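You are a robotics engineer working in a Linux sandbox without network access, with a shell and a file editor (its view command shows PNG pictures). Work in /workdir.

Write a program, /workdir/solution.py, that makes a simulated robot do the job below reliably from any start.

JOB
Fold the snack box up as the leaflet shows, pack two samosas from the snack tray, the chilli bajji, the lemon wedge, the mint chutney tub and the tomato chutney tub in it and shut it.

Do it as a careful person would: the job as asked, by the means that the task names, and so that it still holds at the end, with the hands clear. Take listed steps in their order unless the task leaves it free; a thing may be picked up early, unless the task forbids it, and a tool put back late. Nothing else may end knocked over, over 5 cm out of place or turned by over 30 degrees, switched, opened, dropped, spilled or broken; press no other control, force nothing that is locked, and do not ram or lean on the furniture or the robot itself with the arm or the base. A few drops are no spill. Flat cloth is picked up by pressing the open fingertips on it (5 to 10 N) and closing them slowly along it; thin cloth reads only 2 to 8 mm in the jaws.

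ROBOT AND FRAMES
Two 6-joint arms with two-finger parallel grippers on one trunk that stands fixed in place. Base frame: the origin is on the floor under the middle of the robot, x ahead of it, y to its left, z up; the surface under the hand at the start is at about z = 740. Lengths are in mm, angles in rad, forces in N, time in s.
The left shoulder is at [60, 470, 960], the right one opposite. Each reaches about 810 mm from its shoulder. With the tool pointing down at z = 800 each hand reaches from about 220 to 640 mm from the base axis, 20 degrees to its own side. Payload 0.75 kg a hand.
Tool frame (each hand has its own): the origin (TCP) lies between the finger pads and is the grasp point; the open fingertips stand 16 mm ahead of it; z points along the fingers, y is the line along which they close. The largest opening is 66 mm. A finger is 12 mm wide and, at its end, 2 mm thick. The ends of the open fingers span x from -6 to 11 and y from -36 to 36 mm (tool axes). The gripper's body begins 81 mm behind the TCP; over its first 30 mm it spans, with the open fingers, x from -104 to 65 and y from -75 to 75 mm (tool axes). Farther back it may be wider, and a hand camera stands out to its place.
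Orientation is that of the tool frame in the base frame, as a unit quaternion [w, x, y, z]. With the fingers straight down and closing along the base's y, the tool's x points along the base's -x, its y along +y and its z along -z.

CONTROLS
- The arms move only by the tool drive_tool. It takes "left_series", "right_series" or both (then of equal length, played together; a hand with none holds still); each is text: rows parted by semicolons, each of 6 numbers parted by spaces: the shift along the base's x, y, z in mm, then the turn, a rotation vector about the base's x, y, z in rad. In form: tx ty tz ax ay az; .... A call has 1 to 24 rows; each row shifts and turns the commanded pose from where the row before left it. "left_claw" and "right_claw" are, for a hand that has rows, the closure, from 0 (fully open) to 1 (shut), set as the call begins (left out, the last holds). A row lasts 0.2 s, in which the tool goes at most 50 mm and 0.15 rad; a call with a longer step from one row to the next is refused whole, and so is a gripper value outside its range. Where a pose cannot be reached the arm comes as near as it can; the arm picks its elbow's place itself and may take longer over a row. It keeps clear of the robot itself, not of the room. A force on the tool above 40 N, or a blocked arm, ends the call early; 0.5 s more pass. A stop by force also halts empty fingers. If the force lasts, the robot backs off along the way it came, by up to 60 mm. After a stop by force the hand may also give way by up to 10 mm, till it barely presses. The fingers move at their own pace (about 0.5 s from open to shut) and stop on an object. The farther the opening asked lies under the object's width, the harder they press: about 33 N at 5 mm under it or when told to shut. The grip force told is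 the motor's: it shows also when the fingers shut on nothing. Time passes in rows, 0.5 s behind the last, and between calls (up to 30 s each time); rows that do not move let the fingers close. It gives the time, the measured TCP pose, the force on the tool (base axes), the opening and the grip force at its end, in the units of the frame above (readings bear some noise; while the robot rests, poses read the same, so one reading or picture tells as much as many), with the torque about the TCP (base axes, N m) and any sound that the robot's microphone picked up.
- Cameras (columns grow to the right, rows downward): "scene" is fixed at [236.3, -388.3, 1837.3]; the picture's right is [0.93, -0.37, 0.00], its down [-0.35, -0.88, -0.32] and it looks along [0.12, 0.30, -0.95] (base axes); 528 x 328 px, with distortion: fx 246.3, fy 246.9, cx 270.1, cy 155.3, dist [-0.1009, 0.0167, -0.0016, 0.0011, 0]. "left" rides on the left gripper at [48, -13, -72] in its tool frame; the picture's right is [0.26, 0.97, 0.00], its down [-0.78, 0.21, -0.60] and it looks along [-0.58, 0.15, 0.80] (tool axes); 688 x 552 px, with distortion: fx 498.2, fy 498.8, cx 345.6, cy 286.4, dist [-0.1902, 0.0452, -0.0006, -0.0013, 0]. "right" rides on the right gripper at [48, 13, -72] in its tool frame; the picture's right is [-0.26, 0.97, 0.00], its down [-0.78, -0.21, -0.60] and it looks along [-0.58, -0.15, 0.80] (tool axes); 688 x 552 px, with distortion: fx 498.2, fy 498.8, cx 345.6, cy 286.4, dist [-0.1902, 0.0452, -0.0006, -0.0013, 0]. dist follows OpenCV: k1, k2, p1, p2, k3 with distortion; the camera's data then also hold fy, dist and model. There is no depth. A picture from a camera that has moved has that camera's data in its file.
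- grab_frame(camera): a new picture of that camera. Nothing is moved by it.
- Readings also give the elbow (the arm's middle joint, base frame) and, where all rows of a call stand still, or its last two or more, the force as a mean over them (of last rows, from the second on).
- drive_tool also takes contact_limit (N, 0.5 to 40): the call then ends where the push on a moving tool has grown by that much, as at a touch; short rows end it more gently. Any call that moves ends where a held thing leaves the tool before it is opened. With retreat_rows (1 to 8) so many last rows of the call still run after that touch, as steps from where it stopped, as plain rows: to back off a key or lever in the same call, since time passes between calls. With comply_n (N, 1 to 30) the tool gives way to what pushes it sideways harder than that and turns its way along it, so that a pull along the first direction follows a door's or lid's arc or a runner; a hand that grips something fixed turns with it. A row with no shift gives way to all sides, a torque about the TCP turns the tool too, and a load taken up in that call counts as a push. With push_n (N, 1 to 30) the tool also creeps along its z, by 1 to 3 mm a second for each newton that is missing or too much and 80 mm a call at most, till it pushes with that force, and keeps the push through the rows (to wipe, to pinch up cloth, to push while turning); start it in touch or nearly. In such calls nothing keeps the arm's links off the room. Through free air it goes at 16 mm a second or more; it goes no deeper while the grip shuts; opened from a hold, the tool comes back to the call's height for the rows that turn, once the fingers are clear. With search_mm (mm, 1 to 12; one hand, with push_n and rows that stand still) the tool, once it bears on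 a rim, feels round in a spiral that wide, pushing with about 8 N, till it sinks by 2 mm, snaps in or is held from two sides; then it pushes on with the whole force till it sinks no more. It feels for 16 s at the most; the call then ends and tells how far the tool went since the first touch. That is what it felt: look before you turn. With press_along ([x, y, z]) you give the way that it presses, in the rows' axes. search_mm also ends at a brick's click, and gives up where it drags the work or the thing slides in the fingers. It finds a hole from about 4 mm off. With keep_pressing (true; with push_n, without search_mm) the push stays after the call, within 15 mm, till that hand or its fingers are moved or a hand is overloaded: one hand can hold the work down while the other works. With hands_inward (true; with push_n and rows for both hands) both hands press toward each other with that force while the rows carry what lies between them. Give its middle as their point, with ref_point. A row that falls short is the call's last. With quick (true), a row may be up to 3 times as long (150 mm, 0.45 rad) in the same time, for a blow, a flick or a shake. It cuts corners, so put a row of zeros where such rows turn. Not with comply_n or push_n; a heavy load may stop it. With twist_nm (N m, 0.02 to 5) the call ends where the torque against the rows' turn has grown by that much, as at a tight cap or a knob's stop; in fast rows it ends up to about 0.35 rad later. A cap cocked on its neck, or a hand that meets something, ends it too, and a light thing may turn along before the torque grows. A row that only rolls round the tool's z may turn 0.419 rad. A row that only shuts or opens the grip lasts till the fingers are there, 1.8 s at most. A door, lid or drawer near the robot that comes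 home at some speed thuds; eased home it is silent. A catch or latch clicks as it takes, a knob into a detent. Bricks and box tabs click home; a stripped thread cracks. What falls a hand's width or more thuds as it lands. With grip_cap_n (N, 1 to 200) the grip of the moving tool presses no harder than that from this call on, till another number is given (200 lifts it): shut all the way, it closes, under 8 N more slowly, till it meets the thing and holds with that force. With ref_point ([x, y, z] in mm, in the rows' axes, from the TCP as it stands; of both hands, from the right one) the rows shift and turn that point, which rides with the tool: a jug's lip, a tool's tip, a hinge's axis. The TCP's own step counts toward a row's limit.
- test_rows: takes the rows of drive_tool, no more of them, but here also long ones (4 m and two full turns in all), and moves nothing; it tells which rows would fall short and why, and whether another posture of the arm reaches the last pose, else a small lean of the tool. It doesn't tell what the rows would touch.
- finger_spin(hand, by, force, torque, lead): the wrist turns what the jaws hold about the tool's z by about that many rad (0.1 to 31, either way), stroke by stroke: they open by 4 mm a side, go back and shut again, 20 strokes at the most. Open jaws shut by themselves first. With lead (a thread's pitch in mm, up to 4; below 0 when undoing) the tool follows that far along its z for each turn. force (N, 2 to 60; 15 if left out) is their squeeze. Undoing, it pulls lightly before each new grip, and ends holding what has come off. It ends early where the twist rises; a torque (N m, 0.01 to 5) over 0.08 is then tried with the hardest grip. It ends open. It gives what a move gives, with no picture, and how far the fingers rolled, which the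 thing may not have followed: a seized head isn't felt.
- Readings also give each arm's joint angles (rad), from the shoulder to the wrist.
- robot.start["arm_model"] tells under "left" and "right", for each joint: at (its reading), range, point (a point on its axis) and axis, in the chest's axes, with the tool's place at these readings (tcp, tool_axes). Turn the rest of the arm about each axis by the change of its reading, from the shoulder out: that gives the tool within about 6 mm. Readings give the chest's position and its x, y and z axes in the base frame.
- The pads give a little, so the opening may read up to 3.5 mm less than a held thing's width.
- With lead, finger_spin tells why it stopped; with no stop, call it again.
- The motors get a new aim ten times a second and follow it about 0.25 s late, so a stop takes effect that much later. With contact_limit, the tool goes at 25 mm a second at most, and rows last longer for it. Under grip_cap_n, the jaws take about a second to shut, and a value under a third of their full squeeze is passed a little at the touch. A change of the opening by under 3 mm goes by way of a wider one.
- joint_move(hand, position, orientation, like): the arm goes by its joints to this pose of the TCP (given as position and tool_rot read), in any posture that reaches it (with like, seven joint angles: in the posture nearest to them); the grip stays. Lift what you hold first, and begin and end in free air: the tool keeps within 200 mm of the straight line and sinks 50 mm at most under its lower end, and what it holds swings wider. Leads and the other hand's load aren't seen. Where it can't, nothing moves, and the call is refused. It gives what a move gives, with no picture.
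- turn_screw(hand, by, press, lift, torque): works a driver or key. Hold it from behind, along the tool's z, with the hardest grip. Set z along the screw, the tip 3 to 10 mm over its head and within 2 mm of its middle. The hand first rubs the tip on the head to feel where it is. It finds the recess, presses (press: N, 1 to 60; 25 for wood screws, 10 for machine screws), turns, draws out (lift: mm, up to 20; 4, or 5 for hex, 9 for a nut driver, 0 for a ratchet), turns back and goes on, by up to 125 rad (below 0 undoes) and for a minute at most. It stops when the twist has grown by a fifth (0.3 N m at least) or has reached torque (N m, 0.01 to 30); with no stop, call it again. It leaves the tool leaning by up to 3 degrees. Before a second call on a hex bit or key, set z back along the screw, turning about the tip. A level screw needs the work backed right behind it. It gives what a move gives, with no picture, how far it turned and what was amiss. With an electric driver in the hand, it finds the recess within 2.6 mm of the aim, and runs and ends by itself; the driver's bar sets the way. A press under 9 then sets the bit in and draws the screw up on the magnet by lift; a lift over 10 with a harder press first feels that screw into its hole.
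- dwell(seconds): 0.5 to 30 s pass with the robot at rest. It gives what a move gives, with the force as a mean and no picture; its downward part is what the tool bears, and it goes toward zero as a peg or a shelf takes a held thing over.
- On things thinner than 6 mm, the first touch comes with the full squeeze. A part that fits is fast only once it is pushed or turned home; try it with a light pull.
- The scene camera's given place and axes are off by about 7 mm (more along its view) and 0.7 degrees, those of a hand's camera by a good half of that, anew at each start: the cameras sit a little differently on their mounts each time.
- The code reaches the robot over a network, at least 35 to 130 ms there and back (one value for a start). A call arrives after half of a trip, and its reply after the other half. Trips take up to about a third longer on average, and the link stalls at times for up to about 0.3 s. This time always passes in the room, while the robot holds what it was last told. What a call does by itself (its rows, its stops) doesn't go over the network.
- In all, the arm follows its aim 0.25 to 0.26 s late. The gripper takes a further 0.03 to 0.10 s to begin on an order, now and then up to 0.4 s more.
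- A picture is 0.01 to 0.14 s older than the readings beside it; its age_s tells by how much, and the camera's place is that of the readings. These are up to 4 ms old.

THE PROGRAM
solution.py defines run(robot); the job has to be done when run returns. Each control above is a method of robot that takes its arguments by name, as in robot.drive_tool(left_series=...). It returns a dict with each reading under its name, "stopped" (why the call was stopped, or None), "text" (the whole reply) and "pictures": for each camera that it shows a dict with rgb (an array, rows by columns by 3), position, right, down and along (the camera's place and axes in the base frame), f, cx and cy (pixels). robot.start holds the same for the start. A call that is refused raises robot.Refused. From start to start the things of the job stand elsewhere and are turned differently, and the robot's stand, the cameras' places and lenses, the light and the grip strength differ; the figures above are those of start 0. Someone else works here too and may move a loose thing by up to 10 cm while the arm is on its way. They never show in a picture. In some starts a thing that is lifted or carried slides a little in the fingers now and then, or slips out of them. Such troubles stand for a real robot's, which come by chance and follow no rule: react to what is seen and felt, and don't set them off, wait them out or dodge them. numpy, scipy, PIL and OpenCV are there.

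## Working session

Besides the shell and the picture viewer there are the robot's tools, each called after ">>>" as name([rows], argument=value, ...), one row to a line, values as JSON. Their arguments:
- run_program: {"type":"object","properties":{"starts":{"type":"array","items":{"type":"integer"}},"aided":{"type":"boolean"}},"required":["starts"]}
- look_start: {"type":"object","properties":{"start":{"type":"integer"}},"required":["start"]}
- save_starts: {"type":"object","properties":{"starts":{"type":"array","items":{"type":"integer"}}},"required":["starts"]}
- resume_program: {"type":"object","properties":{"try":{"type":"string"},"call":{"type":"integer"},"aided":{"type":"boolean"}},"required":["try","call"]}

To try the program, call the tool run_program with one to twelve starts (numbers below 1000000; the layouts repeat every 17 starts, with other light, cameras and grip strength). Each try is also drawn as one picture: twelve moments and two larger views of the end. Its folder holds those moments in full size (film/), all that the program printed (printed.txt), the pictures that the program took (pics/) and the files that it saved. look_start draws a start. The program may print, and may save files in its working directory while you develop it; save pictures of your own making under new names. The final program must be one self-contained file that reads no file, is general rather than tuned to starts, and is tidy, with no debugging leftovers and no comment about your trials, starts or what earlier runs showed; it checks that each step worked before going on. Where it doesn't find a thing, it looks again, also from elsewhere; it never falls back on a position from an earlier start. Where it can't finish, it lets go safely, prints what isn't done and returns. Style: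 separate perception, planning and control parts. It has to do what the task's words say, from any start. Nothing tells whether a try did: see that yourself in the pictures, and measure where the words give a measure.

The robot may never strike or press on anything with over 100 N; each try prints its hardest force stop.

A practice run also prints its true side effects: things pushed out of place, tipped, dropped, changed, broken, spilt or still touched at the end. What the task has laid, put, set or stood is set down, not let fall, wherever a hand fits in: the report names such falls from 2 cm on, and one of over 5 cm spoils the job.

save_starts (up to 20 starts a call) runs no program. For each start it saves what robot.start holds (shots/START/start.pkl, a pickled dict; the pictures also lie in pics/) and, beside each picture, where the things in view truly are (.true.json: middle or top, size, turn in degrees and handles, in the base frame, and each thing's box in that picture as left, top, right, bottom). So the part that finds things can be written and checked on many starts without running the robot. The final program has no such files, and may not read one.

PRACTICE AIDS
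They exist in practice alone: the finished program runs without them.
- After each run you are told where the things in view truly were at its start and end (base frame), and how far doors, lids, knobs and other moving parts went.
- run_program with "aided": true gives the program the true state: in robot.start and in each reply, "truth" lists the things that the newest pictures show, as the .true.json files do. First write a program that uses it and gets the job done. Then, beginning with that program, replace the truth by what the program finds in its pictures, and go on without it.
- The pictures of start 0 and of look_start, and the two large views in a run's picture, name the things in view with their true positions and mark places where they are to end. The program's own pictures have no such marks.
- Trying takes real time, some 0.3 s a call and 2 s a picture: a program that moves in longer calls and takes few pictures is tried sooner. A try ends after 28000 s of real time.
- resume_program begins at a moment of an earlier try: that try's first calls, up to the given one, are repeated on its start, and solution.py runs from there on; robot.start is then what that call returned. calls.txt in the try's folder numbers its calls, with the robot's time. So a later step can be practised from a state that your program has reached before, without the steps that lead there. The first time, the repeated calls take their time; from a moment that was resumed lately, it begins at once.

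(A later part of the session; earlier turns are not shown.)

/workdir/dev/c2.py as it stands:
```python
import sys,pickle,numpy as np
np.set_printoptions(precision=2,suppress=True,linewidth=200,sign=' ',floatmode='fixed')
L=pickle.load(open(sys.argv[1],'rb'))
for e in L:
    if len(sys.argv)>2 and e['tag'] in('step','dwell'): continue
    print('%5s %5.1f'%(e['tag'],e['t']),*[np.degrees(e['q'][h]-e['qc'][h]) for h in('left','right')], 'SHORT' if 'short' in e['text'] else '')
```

```bash
cd /workdir; python3 dev/c2.py runs/006_start1/log.pkl
```

```text
start   0.0 [ 0.00  0.00  0.00  0.00  0.00  0.00] [ 0.00  0.00  0.00  0.00  0.00  0.00] 
   go   4.6 [-0.65 -0.50  0.13  0.98 -0.00 -1.05] [ 0.05 -0.44  0.47 -0.87 -0.16  0.76] 
dwell   6.1 [-0.62 -0.49  0.19  0.97 -0.07 -1.02] [ 0.10 -0.42  0.57 -1.38 -0.35  1.38] 
dwell   7.7 [-0.60 -0.45  0.22  0.95 -0.15 -0.98] [ 0.05 -0.42  0.55 -1.24 -0.22  1.22] 
dwell   9.2 [-0.62 -0.41  0.19  1.11 -0.04 -1.23] [ 0.07 -0.41  0.61 -1.26 -0.29  1.26] 
 step  10.0 [-0.63 -0.62  0.15  1.17 -0.23 -1.80] [-0.05 -0.51  0.43 -1.27 -0.34  1.16] 
 step  10.9 [-0.69 -0.55  0.06  1.71 -0.06 -1.86] [-0.04 -0.50  0.67 -1.13 -0.49  1.22] 
 step  11.6 [-0.80 -0.72  0.27  1.44 -0.54 -1.80] [ 0.00 -0.54  0.38 -1.81 -0.30  1.58] 
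 step  12.4 [-0.61 -0.51 -0.14  1.08  0.04 -1.35] [-0.18 -0.51  0.45 -0.85 -0.28  0.89] 
 step  13.2 [-0.46 -0.70  0.36  0.62 -0.46 -0.99] [ 0.06 -0.55  0.39 -1.70 -0.43  1.57] 
 step  13.9 [-0.57 -0.84  0.40  1.11 -0.46 -1.26] [-0.20 -0.67  0.54 -0.94 -0.42  0.96] 
 step  14.7 [-0.40 -0.86  0.53  0.18 -0.69 -0.46] [-0.17 -0.61  0.39 -1.02 -0.29  0.80] 
 step  15.5 [-0.54 -0.77  0.26  0.06 -0.22 -0.58] [ 0.04 -0.59  0.10 -1.93  0.09  1.52] 
 step  16.2 [-0.11 -0.41  0.71  1.10  0.01 -1.30] [ 0.38 -0.18  0.54 -1.52  0.35  1.74] 
 step  17.2 [ 0.08  0.02  1.05  1.01 -0.28 -0.93] [ 0.48  0.19  1.06 -1.21 -0.08  1.33] 
 step  17.9 [ 0.14  0.40  0.90  0.79  0.11 -0.64] [ 0.73  0.46  1.14 -1.37  0.17  1.78] 
 step  18.7 [ 0.02  0.29  1.03  1.04 -0.26 -1.25] [ 0.53  0.63  0.95 -1.18  0.13  1.75] 
 step  19.5 [-0.01  0.28  1.07  1.18 -0.06 -1.25] [ 0.56  0.65  1.12 -1.39 -0.12  1.55] 
 step  20.2 [-0.10  0.61  0.81  1.17  0.12 -1.19] [ 0.36  0.70  1.10 -0.77 -0.13  1.22] 
 step  21.2 [-0.19  0.71  0.71  1.68  0.07 -1.75] [ 0.38  0.63  1.10 -1.98 -0.01  1.96] 
 step  22.0 [-0.23  0.64  0.91  1.87 -0.08 -1.86] [ 0.34  0.61  1.46 -0.88 -0.53  1.21] 
 step  23.0 [-0.25  0.69  0.87  1.83 -0.31 -2.02] [ 0.49  0.79  0.92 -1.51  0.04  1.64] 
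 step  23.7 [ 0.06  0.70  1.07  1.82 -0.35 -1.62] [ 0.49  0.77  1.02 -1.40  0.15  1.91] 
 step  24.6 [-0.36  0.26  0.69  1.85 -0.55 -1.97] [ 0.02  0.38  0.63 -0.74 -0.54  0.64] 
 step  25.4 [-0.65 -0.09  0.22  1.17 -0.07 -1.93] [-0.10 -0.06  0.28 -1.19 -0.42  1.13] 
 step  26.1 [-0.35 -0.55  0.18  0.27 -0.44 -0.43] [-0.15 -0.28  0.25 -1.38 -0.61  1.25] 
big20  30.7 [-0.52 -1.06  0.50 -0.29 -0.44  0.02] [-0.02 -0.71  0.14 -1.55 -0.08  1.09] 
dwell  31.7 [-0.48 -1.06  0.55 -0.27 -0.50  0.04] [ 0.01 -0.65  0.23 -1.12  0.02  1.12] 
dwell  32.8 [-0.51 -1.01  0.53 -0.19 -0.42 -0.05] [ 0.04 -0.58  0.12 -1.25  0.19  1.27] 
big20  37.4 [ 0.11  0.58  1.04  1.04 -0.22 -0.95] [ 0.36  0.80  0.98 -1.35  0.11  1.57] 
dwell  38.4 [ 0.11  0.56  0.99  0.95 -0.26 -0.87] [ 0.30  0.68  0.88 -1.12  0.06  1.17] 
dwell  39.5 [ 0.09  0.56  0.94  0.97 -0.21 -0.90] [ 0.29  0.69  0.81 -1.11  0.12  1.16] 
 big6  41.2 [-0.52 -1.21  0.61 -0.52 -0.43 -0.27] [ 0.01 -0.86  0.29 -1.70 -0.30  1.23] 
dwell  42.3 [-0.49 -1.23  0.83 -0.39 -0.54 -0.26] [-0.02 -0.88  0.35 -1.43 -0.27  1.10] 
dwell  43.4 [-0.47 -1.23  0.87 -0.38 -0.58 -0.24] [ 0.04 -0.85  0.34 -1.62 -0.26  1.30] 
 big6  45.2 [-0.06  0.49  0.85  1.37  0.15 -1.11] [ 0.41  0.91  0.95 -1.34 -0.03  1.97] 
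dwell  46.3 [-0.06  0.45  0.76  1.09 -0.01 -1.25] [ 0.39  0.90  0.86 -1.33  0.07  1.94] 
dwell  47.3 [-0.10  0.44  0.71  1.15  0.02 -1.38] [ 0.41  0.90  0.82 -1.36  0.12  2.00] 
dwell  57.9 [-0.19  0.29  0.58  1.20 -0.05 -1.40] [ 0.33  0.71  0.75 -1.41 -0.22  1.92] 
   go  62.5 [-0.09 -0.11 -0.49  0.81  0.52 -0.86] [ 0.82  0.08  0.06 -0.47  0.06  1.05] 
big20  67.1 [-0.53 -1.52 -0.17 -0.11  0.41 -0.11] [-0.21 -1.10 -0.20 -0.89  0.38  0.27] 
dwell  68.7 [-0.49 -1.51 -0.11 -0.10  0.57 -0.18] [-0.20 -1.14 -0.14 -0.88  0.35  0.28] 
big20  73.2 [-0.02 -0.04  0.50  0.87  0.61 -0.59] [ 0.45  0.00  0.81 -0.18  0.20  0.49] 
dwell  74.8 [-0.07 -0.07  0.38  0.88  0.66 -0.64] [ 0.43 -0.01  0.76 -0.17  0.15  0.47] 
```

```bash
mkdir -p /workdir/src; cd /workdir; cat > src/a_geometry.py <<'EOF'
"""Fold a roll-end snack box, pack it and shut it with two soft arms.

The file has five parts: geometry (arms, cameras, the box), perception, control,
planning (poses and paths) and the job itself.  Lengths are in mm, angles in rad
unless a name or a comment says degrees.
"""
import cv2
import numpy as np
from scipy.ndimage import map_coordinates
from scipy.spatial.transform import Rotation

# ======================================================================================
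# Geometry
# ======================================================================================

HANDS = ("left", "right")
SIDE = {"left": -1, "right": 1}
OTHER = {"left": "right", "right": "left"}
TABLE_Z = 740.0
EX, EY, EZ = np.eye(3)
rad = np.radians


class Trouble(Exception):
    """A step that could not be done."""


def vec(*values):
    return np.array(values, float)


def unit(v):
    return np.asarray(v, float) / np.linalg.norm(v)


def wrap(angle):
    return (angle + np.pi) % (2 * np.pi) - np.pi


def rot_y(a):
    c, s = np.cos(a), np.sin(a)
    return np.array([[c, 0, s], [0, 1.0, 0], [-s, 0, c]])


def rot_z(a):
    c, s = np.cos(a), np.sin(a)
    return np.array([[c, -s, 0], [s, c, 0], [0, 0, 1.0]])


def rot(rotvec):
    return cv2.Rodrigues(np.asarray(rotvec, float))[0]


def rotvec(R):
    return Rotation.from_matrix(R).as_rotvec()


def frame(R=None, p=(0, 0, 0)):
    T = np.eye(4)
    if R is not None:
        T[:3, :3] = R
    T[:3, 3] = p
    return T


def inverse(T):
    return frame(T[:3, :3].T, -T[:3, :3].T @ T[:3, 3])


def apply(T, points):
    return np.asarray(points, float) @ T[:3, :3].T + T[:3, 3]


def turned_about(point, turn):
    R = rot(turn)
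    return frame(R, point - R @ point)


def step_between(A, B):
    """Shift and rotation vector, in base axes, that take pose A to pose B."""
    return B[:3, 3] - A[:3, 3], rotvec(B[:3, :3] @ A[:3, :3].T)


def blend(A, B, u):
    shift, turn = step_between(A, B)
    return frame(rot(turn * u) @ A[:3, :3], A[:3, 3] + shift * u)


# ---- arms ----------------------------------------------------------------------------

UPPER_ARM = vec(60, 0, 300)
FOREARM = 300.0
WRIST_TO_TCP = 200.0
OPEN = 66.0                     # largest opening of the jaws
TIP = vec(3.5, 0, 16)           # the middle between the fingertips, in the tool frame


def shoulder(hand):
    return vec(60, -470 * SIDE[hand], 960)


def arm_chain(hand, q):
    """Tool pose, and a point and the axis of each of the six joints."""
    s = SIDE[hand]
    waist = rot_z(s * q[0])
    upper = waist @ rot_y(q[1])
    fore = upper @ rot_y(q[2])
    rolled = fore @ rot_z(s * q[3])
    pitched = rolled @ rot_y(q[4])
    R = pitched @ rot_z(s * q[5])
    top = shoulder(hand)
    elbow = top + upper @ UPPER_ARM
    wrist = elbow + fore[:, 2] * FOREARM
    points = np.array([top, top, elbow, wrist, wrist, wrist])
    axes = np.array([s * EZ, waist[:, 1], waist[:, 1], s * fore[:, 2], rolled[:, 1],
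                     s * pitched[:, 2]])
    return frame(R, wrist + R[:, 2] * WRIST_TO_TCP), points, axes


def forward(hand, q):
    return arm_chain(hand, q)[0]


def joints_for(hand, T):
    """Joint angles for a tool pose (elbow up, wrist not flipped), or None out of reach."""
    s = SIDE[hand]
    wrist = T[:3, 3] - WRIST_TO_TCP * T[:3, 2] - shoulder(hand)
    heading, out = np.arctan2(wrist[1], wrist[0]), np.hypot(wrist[0], wrist[1])
    upper, skew = np.linalg.norm(UPPER_ARM), np.arctan2(UPPER_ARM[0], UPPER_ARM[2])
    c = (wrist @ wrist - upper ** 2 - FOREARM ** 2) / (2 * upper * FOREARM)
    if abs(c) > 1:
        return None
    bend = np.arccos(c)
    lift = np.arctan2(out, wrist[2]) - np.arctan2(FOREARM * np.sin(bend), upper + FOREARM * c)
    M = (rot_z(heading) @ rot_y(lift + bend)).T @ T[:3, :3]
    return vec(s * heading, lift - skew, bend + skew, s * np.arctan2(M[1, 2], M[0, 2]),
               np.arccos(np.clip(M[2, 2], -1, 1)), s * np.arctan2(M[2, 1], -M[2, 0]))


# ---- cameras -------------------------------------------------------------------------

class Lens:
    def __init__(self, picture):
        self.focal = vec(picture["f"], picture.get("fy", picture["f"]))
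        self.centre = vec(picture["cx"], picture["cy"])
        self.dist = np.asarray(picture.get("dist", np.zeros(5)), float)
        self.size = vec(*picture["rgb"].shape[1::-1])
        self.field = np.linalg.norm(self.rays([[0, 0], self.size])[:, :2], axis=1).max()

    def pixels(self, Q):
        """Pixels of points given in the camera's frame."""
        depth = np.maximum(Q[..., 2], 1e-3)
        x, y = Q[..., 0] / depth, Q[..., 1] / depth
        k1, k2, p1, p2, k3 = self.dist
        r2 = np.minimum(x * x + y * y, 2.5)
        scale = 1 + r2 * (k1 + r2 * (k2 + r2 * k3))
        u = x * scale + 2 * p1 * x * y + p2 * (r2 + 2 * x * x)
        v = y * scale + 2 * p2 * x * y + p1 * (r2 + 2 * y * y)
        return np.stack([u, v], -1) * self.focal + self.centre

    def rays(self, pixels):
        K = np.array([[self.focal[0], 0, self.centre[0]], [0, self.focal[1], self.centre[1]],
                      [0, 0, 1]])
        flat = cv2.undistortPointsIter(np.asarray(pixels, float).reshape(-1, 1, 2), K, self.dist,
                                       None, None, (cv2.TERM_CRITERIA_COUNT, 15, 0))[:, 0]
        return np.c_[flat, np.ones(len(flat))]

    def shows(self, Q, margin=4):
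        uv = self.pixels(Q)
        return ((Q[..., 2] > 10) & (np.hypot(Q[..., 0], Q[..., 1]) < self.field * Q[..., 2])
                & (uv > margin).all(-1) & (uv < self.size - 1 - margin).all(-1))


def given_camera_pose(picture):
    u, _, v = np.linalg.svd(np.array([picture["right"], picture["down"], picture["along"]]).T)
    return frame(u @ v, picture["position"])


# ---- the box -------------------------------------------------------------------------
# Box frame: origin on the table under the middle of the floor panel, x toward the front
# (the double wall), z up.  A name ending in + or - is the panel on that side in y.

CARD = 2.9
HALF = 96.6                     # from the middle of the floor to its creases
WALL = 48.2


class Panel:
    """A flat piece of the blank; its outline begins and ends at its crease."""

    def __init__(self, parent, outline, creased=()):
        self.parent = parent
        self.outline = np.array(outline, float)
        self.creased = creased          # outline segments that carry another panel
        a, b = self.outline[0], self.outline[-1]
        self.pivot = np.r_[(a + b) / 2, CARD / 2]
        along = np.r_[unit(b - a), 0]
        out = np.cross(EZ, along)
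        self.out = out * np.sign(out[:2] @ (self.outline.mean(0) - a))
        self.axis = np.cross(self.out, EZ)


def _both_halves(half):
    return list(half) + [(x, -y) for x, y in reversed(half)]


def _blank():
    panels = {
        "floor": Panel(None, _both_halves([(-HALF, HALF), (HALF, HALF)]), (0, 1, 2)),
        "front": Panel("floor", _both_halves([(HALF, HALF), (144.6, HALF)]), (1,)),
        "top": Panel("front", _both_halves([(144.6, 94), (151.5, 94)]), (1,)),
        "inner": Panel("top", _both_halves([(151.5, 94), (195.4, 91.1), (195.4, 69),
                                            (198.3, 67.5), (198.3, 36.5), (195.4, 35)])),
        "back": Panel("floor", _both_halves([(-HALF, HALF), (-144.8, HALF)]), (1,)),
        "lid": Panel("back", _both_halves([(-144.8, 92.1), (-327.9, 92.1)]), (0, 1, 2)),
        "flap": Panel("lid", _both_halves([(-327.9, 87), (-366.9, 75.4)])),
    }
    for sign, s in (("+", 1), ("-", -1)):
        def mirrored(points):
            return [(x, s * y) for x, y in points]
        panels["side" + sign] = Panel("floor", mirrored(
            [(93.3, HALF), (93.3, 144.9), (-93.3, 144.9), (-93.3, HALF)]), (0, 2))
        panels["front ear" + sign] = Panel("side" + sign, mirrored(
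            [(93.3, 98.5), (151.2, 98.5), (151.2, 133), (131.3, 142.9), (93.3, 142.9)]))
        panels["back ear" + sign] = Panel("side" + sign, mirrored(
            [(-93.3, 99), (-150.3, 99), (-150.3, 132.8), (-130, 142.9), (-93.3, 142.9)]))
        panels["wing" + sign] = Panel("lid", mirrored(
            [(-151.5, 92.1), (-153.2, 98.2), (-158.8, 107.3), (-168, 116), (-180, 123.6),
             (-195.3, 132), (-305.7, 132), (-321.1, 92.1)]))
    return panels


PANELS = _blank()
CREASES = [name for name in PANELS if name != "floor"]
SLOTS = [np.array([(85.7, 34 * s), (90.2, 34 * s), (90.2, 70 * s), (85.7, 70 * s)])
         for s in (1, -1)]


def panel_frames(base, angles):
    """For each panel, the transform from its flat place in the box frame to where it is."""
    frames = {"floor": base}
    for name in CREASES:
        panel = PANELS[name]
        frames[name] = frames[panel.parent] @ turned_about(panel.pivot,
                                                           panel.axis * angles.get(name, 0.0))
    return frames


def lineage(name):
    return [] if name == "floor" else [name] + lineage(PANELS[name].parent)


def inside_polygon(points, polygon):
    a, b = polygon, np.roll(polygon, -1, 0)
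    x, y = points[:, :1], points[:, 1:2]
    rise = np.where(b[:, 1] == a[:, 1], 1e-9, b[:, 1] - a[:, 1])
    cross = a[:, 0] + (y - a[:, 1]) * (b[:, 0] - a[:, 0]) / rise
    return (((a[:, 1] > y) != (b[:, 1] > y)) & (x < cross)).sum(1) % 2 == 1


def ray_hits(frames, origin, directions):
    """Distances, in units of each direction, to every panel (inf where it is missed)."""
    hits = np.full((len(frames), len(directions)), np.inf)
    for i, (name, T) in enumerate(frames.items()):
        start = apply(inverse(T), origin)
        d = directions @ T[:3, :3]
        face = CARD if start[2] > CARD / 2 else 0.0
        t = (face - start[2]) / np.where(abs(d[:, 2]) < 1e-9, 1e-9, d[:, 2])
        ok = (t > 0) & inside_polygon(start[:2] + d[:, :2] * t[:, None], PANELS[name].outline)
        hits[i, ok] = t[ok]
    return hits
EOF
cat > src/b_perception.py <<'EOF'


# ======================================================================================
# Perception
# ======================================================================================

class View:
    """One picture, with the maps that the fits use."""

    def __init__(self, camera, picture, q=None, opening=OPEN):
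        self.camera, self.q, self.opening = camera, q, opening
        self.lens = Lens(picture)
        self.rgb = np.asarray(picture["rgb"])
        smooth = cv2.GaussianBlur(self.rgb.astype(np.float32), (0, 0), 0.8)
        self.smooth = smooth
        self.tan = np.log((smooth[..., 0] + 25) / (smooth[..., 2] + 25))
        self.light = np.log(smooth.mean(2) + 25)
        size = 3 if camera == "scene" else 9
        dark = (smooth.max(2) < 62) & (self.tan < 0.3)
        dark = cv2.morphologyEx(dark.astype(np.uint8), cv2.MORPH_OPEN, np.ones((size, size)))
        self.hidden = cv2.dilate(dark, np.ones((size + 2, size + 2)))


def sample(image, pixels, order=1):
    return map_coordinates(image, [pixels[..., 1], pixels[..., 0]], order=order, mode="nearest")


def strongest_steps(response, count):
    """Sub-pixel places (from the middle) and heights of the highest peaks in each row."""
    middle = response[:, 1:-1]
    peaks = np.where((middle >= response[:, :-2]) & (middle > response[:, 2:]), middle, 0)
    best = np.argsort(-peaks, axis=1)[:, :count]
    a, b, c = (np.take_along_axis(response, best + k, 1) for k in (0, 1, 2))
    place = best + 1 - response.shape[1] // 2 + np.clip(
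        0.5 * (a - c) / np.minimum(a - 2 * b + c, -1e-9), -0.5, 0.5)
    return place, np.take_along_axis(peaks, best, 1)


def nominal_mount(hand):
    s = SIDE[hand]
    along = unit([-0.5775, -0.153 * s, 0.802])
    right = vec(-0.256 * s, 0.9667, 0)
    right = unit(right - along * (along @ right))
    return frame(np.array([right, np.cross(along, right), along]).T, [48.4, 12.8 * s, -72.3])


def finger_edges(opening):
    """Points on the fingers' outlines (tool frame), directions along them and into them."""
    points, along, into = [], [], []
    for s in (-1, 1):
        def at(x, y, z):
            return vec(x, s * (opening / 2 + y), z)
        for a, b, first, last in ((at(-1.05, 0, 16), at(-21.15, 5.5, -40), 0.1, 0.9),
                                  (at(8.7, 2, 16), at(16.05, 17.5, -20), 0.06, 0.75),
                                  (at(8.7, 0, 16), at(-1.05, 0, 16), 0.2, 0.8)):
            for u in np.linspace(first, last, 10):
                p = a + u * (b - a)
                points.append(p)
                along.append(unit(b - a))
                into.append(at(2, 2 + 0.15 * (16 - p[2]), p[2] - 6) - p)
    return np.array(points), np.array(along), np.array(into)


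def outline_samples(spacing):
    """Points along the cut edges of the blank: panel, flat place, outward direction, weight."""
    rows = []
    shapes = [(name, p.outline, [i for i in range(len(p.outline) - 1) if i not in p.creased], 1)
              for name, p in PANELS.items()] + [("floor", slot, range(4), -1) for slot in SLOTS]
    for name, outline, segments, solid in shapes:
        for i in segments:
            a, b = outline[i], outline[(i + 1) % len(outline)]
            length = np.linalg.norm(b - a)
            if length < 8:
                continue
            out = vec(b[1] - a[1], a[0] - b[0]) / length
            if inside_polygon(((a + b) / 2 + out * 0.5)[None], outline)[0] == (solid > 0):
                out = -out
            count = max(2, int(length / spacing))
            for u in np.linspace(2.5 / length, 1 - 2.5 / length, count):
                rows.append((name, a + u * (b - a), out, min(1.0, 4 / count)))
    names, places, outs, weights = zip(*rows)
    return np.array(names), np.array(places), np.array(outs), np.array(weights)


EDGE_PANEL, EDGE_PLACE, EDGE_OUT, EDGE_WEIGHT = outline_samples(6.0)


class World:
    """A Kalman filter over the box, its creases, the arms' errors and the cameras' mounts."""

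    LOCAL = vec(0.8, 0.8, 0.8, 0.003, 0.003, 0.003)     # what the arm model leaves unexplained

    def __init__(self, scene_picture):
        spreads = {"box": [300, 300, 3], "scene": [7, 7, 10, 0.012, 0.012, 0.012]}
        for hand in HANDS:
            spreads[hand, "joints"] = rad([1, 1, 1, 2.5, 2.5, 3])
            spreads[hand, "stand"] = [1.5, 1.5, 1.2, 0.002, 0.002, 0.002]
            spreads[hand, "local"] = self.LOCAL
            spreads[hand, "mount"] = [3.5, 3.5, 3.5, 0.005, 0.005, 0.005]
        spreads.update({name: [1e-4] for name in CREASES})
        self.at, first = {}, 0
        for key, spread in spreads.items():
            self.at[key] = slice(first, first + len(spread))
            first += len(spread)
        self.x = np.zeros(first)
        self.P = np.diag(np.concatenate(list(spreads.values())) ** 2)
        self.scene = given_camera_pose(scene_picture)
        self.last_seen_from = {}

    # ---- what the state says ---------------------------------------------------------

    def _nudge(self, key):
        v = self.x[self.at[key]]
        return frame(rot(v[3:]), v[:3])

    def _stand(self, hand):
        middle = frame(p=(420, 0, TABLE_Z))
        return middle @ self._nudge((hand, "stand")) @ inverse(middle)

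    def box(self):
        x, y, yaw = self.x[self.at["box"]]
        return frame(rot_z(yaw), (x, y, TABLE_Z))

    def angle(self, name):
        return self.x[self.at[name]][0]

    def angles(self):
        return {name: self.angle(name) for name in CREASES}

    def frames(self):
        return panel_frames(self.box(), self.angles())

    def spread(self, key):
        return np.sqrt(np.diag(self.P)[self.at[key]])

    def tool(self, hand, q):
        """Where the tool truly is when the joints read q."""
        return (self._stand(hand) @ forward(hand, q + self.x[self.at[hand, "joints"]])
                @ self._nudge((hand, "local")))

    def readings_for(self, hand, T):
        """What the joints read when the tool truly is at T (None out of reach)."""
        q = joints_for(hand, inverse(self._stand(hand)) @ T @ inverse(self._nudge((hand, "local"))))
        return None if q is None else q - self.x[self.at[hand, "joints"]]

    def mount(self, hand):
        v, nominal = self.x[self.at[hand, "mount"]], nominal_mount(hand)
        return frame(rot(v[3:]) @ nominal[:3, :3], nominal[:3, 3] + v[:3])

    def camera(self, view):
        if view.camera == "scene":
            v = self.x[self.at["scene"]]
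            return frame(rot(v[3:]) @ self.scene[:3, :3], self.scene[:3, 3] + v[:3])
        return self.tool(view.camera, view.q) @ self.mount(view.camera)

    # ---- changes that the robot knows of ---------------------------------------------

    def assume(self, key, value, spread):
        at = self.at[key]
        self.x[at] = value
        self.P[at, :] = 0
        self.P[:, at] = 0
        self.P[at, at] = np.diag(np.atleast_1d(spread) ** 2.0)

    def loosen(self, key, spread):
        self.P[self.at[key], self.at[key]] += np.diag(np.atleast_1d(spread) ** 2.0)

    def _arm_moved(self, view):
        T, before = forward(view.camera, view.q), self.last_seen_from.get(view.camera)
        self.last_seen_from[view.camera] = T
        if before is not None:
            shift, turn = step_between(before, T)
            keep = 0.95 * np.exp(-np.linalg.norm(shift) / 200 - np.linalg.norm(turn))
            at = self.at[view.camera, "local"]
            self.x[at] *= keep
            self.P[at, :] *= keep
            self.P[:, at] *= keep
            self.loosen((view.camera, "local"), self.LOCAL * np.sqrt(1 - keep ** 2))

    # ---- derivatives -----------------------------------------------------------------

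    def _camera_jacobian(self, view, points, gradient):
        """Change of gradient . (point as the camera sees it) with each state."""
        J = np.zeros((len(points), len(self.x)))

        def rigid(key, centre, axes):
            J[:, self.at[key]] = -np.c_[gradient @ axes, np.cross(points - centre, gradient) @ axes]

        eye = self.camera(view)[:3, 3]
        if view.camera == "scene":
            rigid("scene", eye, np.eye(3))
            return J
        hand = view.camera
        tool, joints, axes = arm_chain(hand, view.q + self.x[self.at[hand, "joints"]])
        rigid((hand, "stand"), vec(420, 0, TABLE_Z), np.eye(3))
        rigid((hand, "local"), tool[:3, 3], tool[:3, :3])
        rigid((hand, "mount"), eye, tool[:3, :3])
        J[:, self.at[hand, "joints"]] = -np.array(
            [np.cross(points - p, gradient) @ a for p, a in zip(joints, axes)]).T
        return J

    def _box_jacobian(self, frames, panels, points, gradient):
        J = np.zeros((len(points), len(self.x)))
        J[:, self.at["box"]] = np.c_[gradient[:, :2],
                                     np.cross(points - frames["floor"][:3, 3], gradient)[:, 2]]
        for name in set(panels):
            rows = panels == name
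            for crease in lineage(name):
                T, panel = frames[crease], PANELS[crease]
                J[rows, self.at[crease].start] = (
                    np.cross(points[rows] - apply(T, panel.pivot), gradient[rows])
                    @ (T[:3, :3] @ panel.axis))
        return J

    # ---- fitting edges ---------------------------------------------------------------

    def _fit(self, measure, widest):
        """Iterated update from edge searches; gives the last search and which points agree."""
        x0, P0 = self.x.copy(), self.P.copy()
        found = None
        for reach in [r for r in (60, 40, 26, 16, 10, 6, 4) if r <= widest]:
            found = measure(P0, reach)
            if found is None:
                self.x = x0
                return None, None
            J, places, heights, noise, weight = (found[k] for k in
                                                 ("J", "places", "heights", "noise", "weight"))
            start = self.x.copy()
            for tolerance in (reach / 2, reach / 4, reach / 6):
                miss = places - (J @ (self.x - start))[:, None]
                scale = np.maximum(noise, tolerance)[:, None]
                belief = heights / (1 + (miss / scale) ** 2)
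                pick = belief.argmax(1)[:, None]
                w = weight * np.take_along_axis(belief, pick, 1)[:, 0] / scale[:, 0] ** 2
                target = np.take_along_axis(places, pick, 1)[:, 0] + J @ (start - x0)
                P = np.linalg.solve(np.eye(len(x0)) + P0 @ (J.T * w) @ J, P0)
                self.x = x0 + P @ (J.T @ (w * target))
        self.P = (P + P.T) / 2
        miss = abs(places - (J @ (self.x - start))[:, None])
        return found, ((miss < 2 * noise[:, None]) & (heights > 0.3)).any(1)

    @staticmethod
    def _across(view, Q, along, outward):
        """Pixels of edge points (camera frame), outward normals and their gradients."""
        uv = view.lens.pixels(Q)
        tangent = view.lens.pixels(Q + 0.3 * along) - uv
        normal = np.c_[-tangent[:, 1], tangent[:, 0]]
        normal /= np.maximum(np.linalg.norm(normal, axis=1, keepdims=True), 1e-9)
        side = (normal * (view.lens.pixels(Q + 0.3 * outward) - uv)).sum(1)
        normal *= np.where(side < 0, -1, 1)[:, None]
        gradient = np.array([((view.lens.pixels(Q + 0.1 * e) - uv) * normal).sum(1) / 0.1
                             for e in np.eye(3)]).T
        return uv, normal, gradient

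    def see_fingers(self, view):
        """Find the camera's place on the hand from the fingers' outlines; gives the share seen."""
        hand = view.camera
        points, along, into = finger_edges(view.opening)

        def measure(_, reach):
            C = self.mount(hand)
            R = C[:3, :3]
            uv, normal, gradient = self._across(view, apply(inverse(C), points), along @ R, -into @ R)
            line = uv[:, None] + np.arange(-reach, reach + 1)[None, :, None] * normal[:, None]
            profile = sample(view.light, line)
            darkest = np.percentile(sample(view.light, uv - 0.0 * normal), 10)
            response = np.gradient(profile, axis=1) * (np.roll(profile, 3, 1) < darkest + 0.7)
            places, heights = strongest_steps(response, 3)
            gradient = gradient @ R.T
            J = np.zeros((len(points), len(self.x)))
            J[:, self.at[hand, "mount"]] = -np.c_[gradient, np.cross(points - C[:3, 3], gradient)]
            return dict(J=J, places=places, heights=np.clip(heights / 0.1 - 0.3, 0, 1),
                        noise=np.full(len(points), 0.6), weight=np.full(len(points), 0.3))

        _, agree = self._fit(measure, 60)
        return agree.mean()

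    def _own_fingers(self, view):
        """Mask of the part of a hand's picture that its own fingers cover."""
        mask = np.zeros(view.light.shape, np.uint8)
        to_camera = inverse(self.mount(view.camera))
        for s in (-1, 1):
            corners = FINGER_HULL * [1, s, 1] + [0, s * view.opening / 2, 0]
            pairs = (corners[:, None] + corners[None]).reshape(-1, 3) / 2
            uv = view.lens.pixels(apply(to_camera, pairs))
            cv2.fillConvexPoly(mask, cv2.convexHull(np.clip(uv, -2000, 2000).astype(np.int32)), 1)
        return cv2.dilate(mask, np.ones((9, 9)))

    def _box_edges(self, view, frames):
        """The cut edges that this view should show, each on the face turned to the camera."""
        C = self.camera(view)
        eye = C[:3, 3]
        points, outward, along = (np.zeros((len(EDGE_PANEL), 3)) for _ in range(3))
        facing = np.zeros(len(EDGE_PANEL))
        for name, T in frames.items():
            rows = EDGE_PANEL == name
            count = rows.sum()
            height = apply(inverse(T), eye)[2] - CARD / 2
            points[rows] = apply(T, np.c_[EDGE_PLACE[rows], np.full(count, CARD * (height > 0))])
            outward[rows] = np.c_[EDGE_OUT[rows], np.zeros(count)] @ T[:3, :3].T
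            along[rows] = np.cross(T[:3, 2], outward[rows])
            facing[rows] = abs(height) / np.linalg.norm(points[rows] - eye, axis=1)
        Q = apply(inverse(C), points)
        ok = view.lens.shows(Q) & (facing > 0.12)
        ok[ok] = ray_hits(frames, eye, (points - 0.3 * outward - eye)[ok]).min(0) > 1 - 2 / Q[ok, 2]
        R = C[:3, :3]
        uv, normal, gradient = self._across(view, Q[ok], along[ok] @ R, outward[ok] @ R)
        if not ok.any():
            return None
        beyond = view.lens.rays(uv + normal * (3 * view.lens.focal[0] / Q[ok, 2:] + 1)) @ R.T
        on_card = np.isfinite(ray_hits(frames, eye, beyond).min(0))
        return dict(panels=EDGE_PANEL[ok], points=points[ok], uv=uv, normal=normal,
                    gradient=gradient @ R.T, on_card=on_card, weight=EDGE_WEIGHT[ok],
                    depth=Q[ok, 2])

    def see_box(self, view):
        """Update from one picture; gives, for each panel, the edge points sought and found."""
        hidden = view.hidden
        if view.camera != "scene":
            self._arm_moved(view)
            hidden = hidden | self._own_fingers(view)

        def measure(P0, reach):
            frames = self.frames()
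            e = self._box_edges(view, frames)
            if e is None:
                return None
            J = (self._camera_jacobian(view, e["points"], e["gradient"])
                 + self._box_jacobian(frames, e["panels"], e["points"], e["gradient"]))
            offsets = np.arange(-reach, reach + 1)
            line = e["uv"][:, None] + offsets[None, :, None] * e["normal"][:, None]
            free = (sample(hidden, line, 0) == 0) & (line > 1).all(2) & (line < view.lens.size - 2).all(2)
            tan_drop = -np.gradient(sample(view.tan, line), axis=1) / 0.06
            light_step = abs(np.gradient(sample(view.light, line), axis=1)) / 0.05
            response = np.where(e["on_card"][:, None], light_step * (reach <= 6), tan_drop)
            expected = np.sqrt(((J @ P0) * J).sum(1))
            response *= free & (abs(offsets) <= 3.5 * expected[:, None] + 4)
            places, heights = strongest_steps(response, 3)
            noise = np.hypot(0.4, np.where(e["on_card"], 0.8, 0.4) * view.lens.focal[0] / e["depth"])
            clear = free[:, max(0, reach - 3):reach + 4].all(1)
            e.update(J=J, places=places, heights=np.clip(heights - 0.4, 0, 1), noise=noise,
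                     weight=e["weight"] * np.where(e["on_card"], 0.3, 1), clear=clear)
            return e

        found, agree = self._fit(measure, 10 if view.camera == "scene" else 60)
        view.edges, view.agree = found, agree
        if found is None:
            return {}
        sought = found["clear"] & ~found["on_card"]
        return {name: (int((sought & (found["panels"] == name)).sum()),
                       int((sought & agree & (found["panels"] == name)).sum()))
                for name in PANELS}


FINGER_HULL = vec((8.7, 0, 16), (8.7, 2, 16), (-1, 0, 16), (-1, 2, 16), (17, 4, -24),
                  (17, 19.5, -24), (-21, 5.5, -40), (-21, 26, -40), (-30, 8, -62), (15, 30, -48))


def find_blank(world, view):
    """Coarse place (x, y, yaw) of the flat blank in the scene picture, and how well it fits."""
    cell = 5.0
    X, Y = np.meshgrid(np.arange(-250, 1150, cell), np.arange(-900, 900, cell))
    Q = apply(inverse(world.camera(view)), np.stack([X, Y, np.full(X.shape, TABLE_Z + CARD)], -1))
    uv = view.lens.pixels(Q)
    seen = view.lens.shows(Q, 1) & (sample(view.hidden, uv, 0) == 0)
    tan = sample(view.tan, uv)
    near = seen & (abs(X - 450) < 220) & (abs(Y) < 420)
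    low, high = np.percentile(tan[near], [15, 92])
    evidence = (np.clip((tan - (low + high) / 2) / (high - low) * 4, -1, 1) * seen).astype(np.float32)
    best, half = (-np.inf, None), 84
    for yaw in rad(np.arange(0, 360, 3)):
        shape = np.zeros((2 * half + 1,) * 2, np.uint8)
        for panel in PANELS.values():
            corners = panel.outline @ rot_z(yaw)[:2, :2].T / cell + half
            cv2.fillPoly(shape, [np.round(corners * 16).astype(np.int32)], 1, shift=4)
        ring = cv2.dilate(shape, np.ones((9, 9))) - shape
        rim = shape - cv2.erode(shape, np.ones((9, 9)))
        template = (0.3 * shape + rim - 1.3 * ring).astype(np.float32)
        score = cv2.matchTemplate(evidence, template / abs(template).sum(), cv2.TM_CCORR)
        row, col = np.unravel_index(score.argmax(), score.shape)
        if score[row, col] > best[0]:
            best = score[row, col], vec(X[0, col + half], Y[row + half, 0], wrap(yaw))
    return best[1], best[0]
EOF
cat > dev/lib.py <<'EOF'
import glob,pickle,json,sys,os
for _f in sorted(glob.glob('/workdir/src/[a-e]_*.py')): exec(compile(open(_f).read(),_f,'exec'))
np.set_printoptions(precision=2,suppress=True,linewidth=200)
def overlay(view):
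    im=(255*(view.rgb/255.)**0.7).astype(np.uint8).copy(); e=getattr(view,'edges',None)
    if e is not None:
        for p,a,c,cl in zip(e['uv'],view.agree,e['on_card'],e['clear']):
            if cl: cv2.circle(im,tuple(np.round(p*16).astype(int)),16 if view.camera!='scene' else 6,((0,255,255) if a else (255,0,255)) if c else ((0,200,0) if a else (255,0,0)),-1,cv2.LINE_AA,4)
    return im
def sheet(ims,cols,path='/workdir/v/a.png',scale=1):
    ims=[cv2.resize(i,None,fx=scale,fy=scale,interpolation=cv2.INTER_AREA) if scale!=1 else i for i in ims]
    H=max(i.shape[0] for i in ims);W=max(i.shape[1] for i in ims); S=np.zeros((H*-(-len(ims)//cols),W*cols,3),np.uint8)
    for k,i in enumerate(ims): S[k//cols*H:k//cols*H+i.shape[0],k%cols*W:k%cols*W+i.shape[1]]=i
    cv2.imwrite(path,S[:,:,::-1])
EOF
cat > dev/t1.py <<'EOF'
exec(open('/workdir/dev/lib.py').read())
import time
ims=[]
for s in range(17):
    d=pickle.load(open(f'shots/{s}/start.pkl','rb')); t0=time.time()
    w=World(d['pictures']['scene']); v=View('scene',d['pictures']['scene']); b,sc=find_blank(w,v); w.assume('box',b,[12,12,.05]); w.see_box(v); b1=w.x[:3].copy()
    T={t['name']:t for t in json.load(open(f'shots/{s}/pics/000_scene.true.json'))['things']}['snack box']; tr=vec(*T['centre'][:2],rad(T['yaw']-90))
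    E=lambda b:vec(*(b-tr)[:2],np.degrees(wrap(b[2]-tr[2]))).round(1)
    o=[]
    for h in HANDS:
        v=View(h,d['pictures'][h],np.delete(d[h+'_joint angles'],2)); f=w.see_fingers(v); r=w.see_box(v); o+=[round(f,2),np.sum(list(r.values()),0)]
        if s in(0,3,5,9,13,14): ims.append(overlay(v))
    print(s,round(sc,2),E(b),E(b1),E(w.x[:3]),*o,round(time.time()-t0,1))
sheet(ims,4,scale=.6)
EOF
python3 dev/t1.py
```

```text
0 0.72 [  9. -15.  -2.] [  6.1 -16.8  -0.4] [ 4.4 -1.2 -0.8] 0.95 [48 48] 1.0 [182 180] 0.5
1 0.85 [16. -1. -1.] [ 1.2  5.1 -0.2] [ 1.3  2.9 -0.3] 0.97 [15 12] 0.95 0.0 0.4
2 0.81 [  6. -32.   1.] [-10.   -2.1  -0.7] [-4.2  4.5 -0.4] 0.6 0.0 0.33 [80 79] 0.4
3 0.62 [-4.  1.  1.] [-9.2  2.4  0.1] [1.5 4.5 0.2] 1.0 [47 47] 1.0 [138 137] 0.4
4 0.68 [5. 4. 0.] [0.1 7.7 0.2] [1.8 9.2 0.2] 0.62 0.0 1.0 [62 62] 0.4
5 0.69 [-22.  13.   1.] [-20.3  12.5   0.3] [-6.9  8.5  0.7] 1.0 [26  7] 1.0 [96 96] 0.4
6 0.78 [ 3. -4.  0.] [ 0.2  6.7 -0.3] [1.7 8.8 0. ] 1.0 [23  5] 1.0 [62 62] 0.4
7 0.73 [ 1. 17. -1.] [-6.2 20.2 -0.6] [-4.4  9.3 -0.7] 1.0 [37 37] 1.0 [127 127] 0.4
8 0.73 [-12.   9.   0.] [-18.8  13.4  -0.7] [-11.4  10.1  -0.5] 0.93 [37 37] 1.0 [100  99] 0.4
9 0.52 [-2. 10.  0.] [ 3.4  9.5 -0.6] [ 5.4  7.5 -0.8] 0.98 [29 29] 1.0 [77 77] 0.4
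10 0.72 [11. -4. -1.] [ 0.6 -0.  -0.5] [ 8.3 -4.7 -0.4] 0.53 0.0 1.0 [90 89] 0.4
11 0.84 [-17. -14.  -2.] [-20.6  -1.2  -1.6] [-11.3  -3.1  -1.7] 1.0 [57 57] 1.0 0.0 0.4
12 0.59 [ 8.  9. -2.] [ 3.3 16.6 -0.7] [ 0.8 15.1 -0.7] 0.62 0.0 1.0 [95 95] 0.4
13 0.62 [-8.  7. -1.] [-11.3  13.4  -0. ] [-3.3  8.5  0.1] 0.98 [39 39] 1.0 [61 61] 0.4
14 0.65 [  2. -18.  -2.] [-11.6   3.9  -1.1] [ 4.   6.2 -0.5] 0.93 [15 14] 1.0 [74 74] 0.4
15 0.65 [-12.   4.   0.] [-20.9   0.1  -0.3] [-11.    6.6  -0.3] 0.97 [28 28] 1.0 [125 125] 0.4
16 0.59 [-5. -1.  1.] [-9.   0.7 -0.6] [ 0.3  8.2 -0.4] 0.98 [34 34] 1.0 [95 95] 0.4
```

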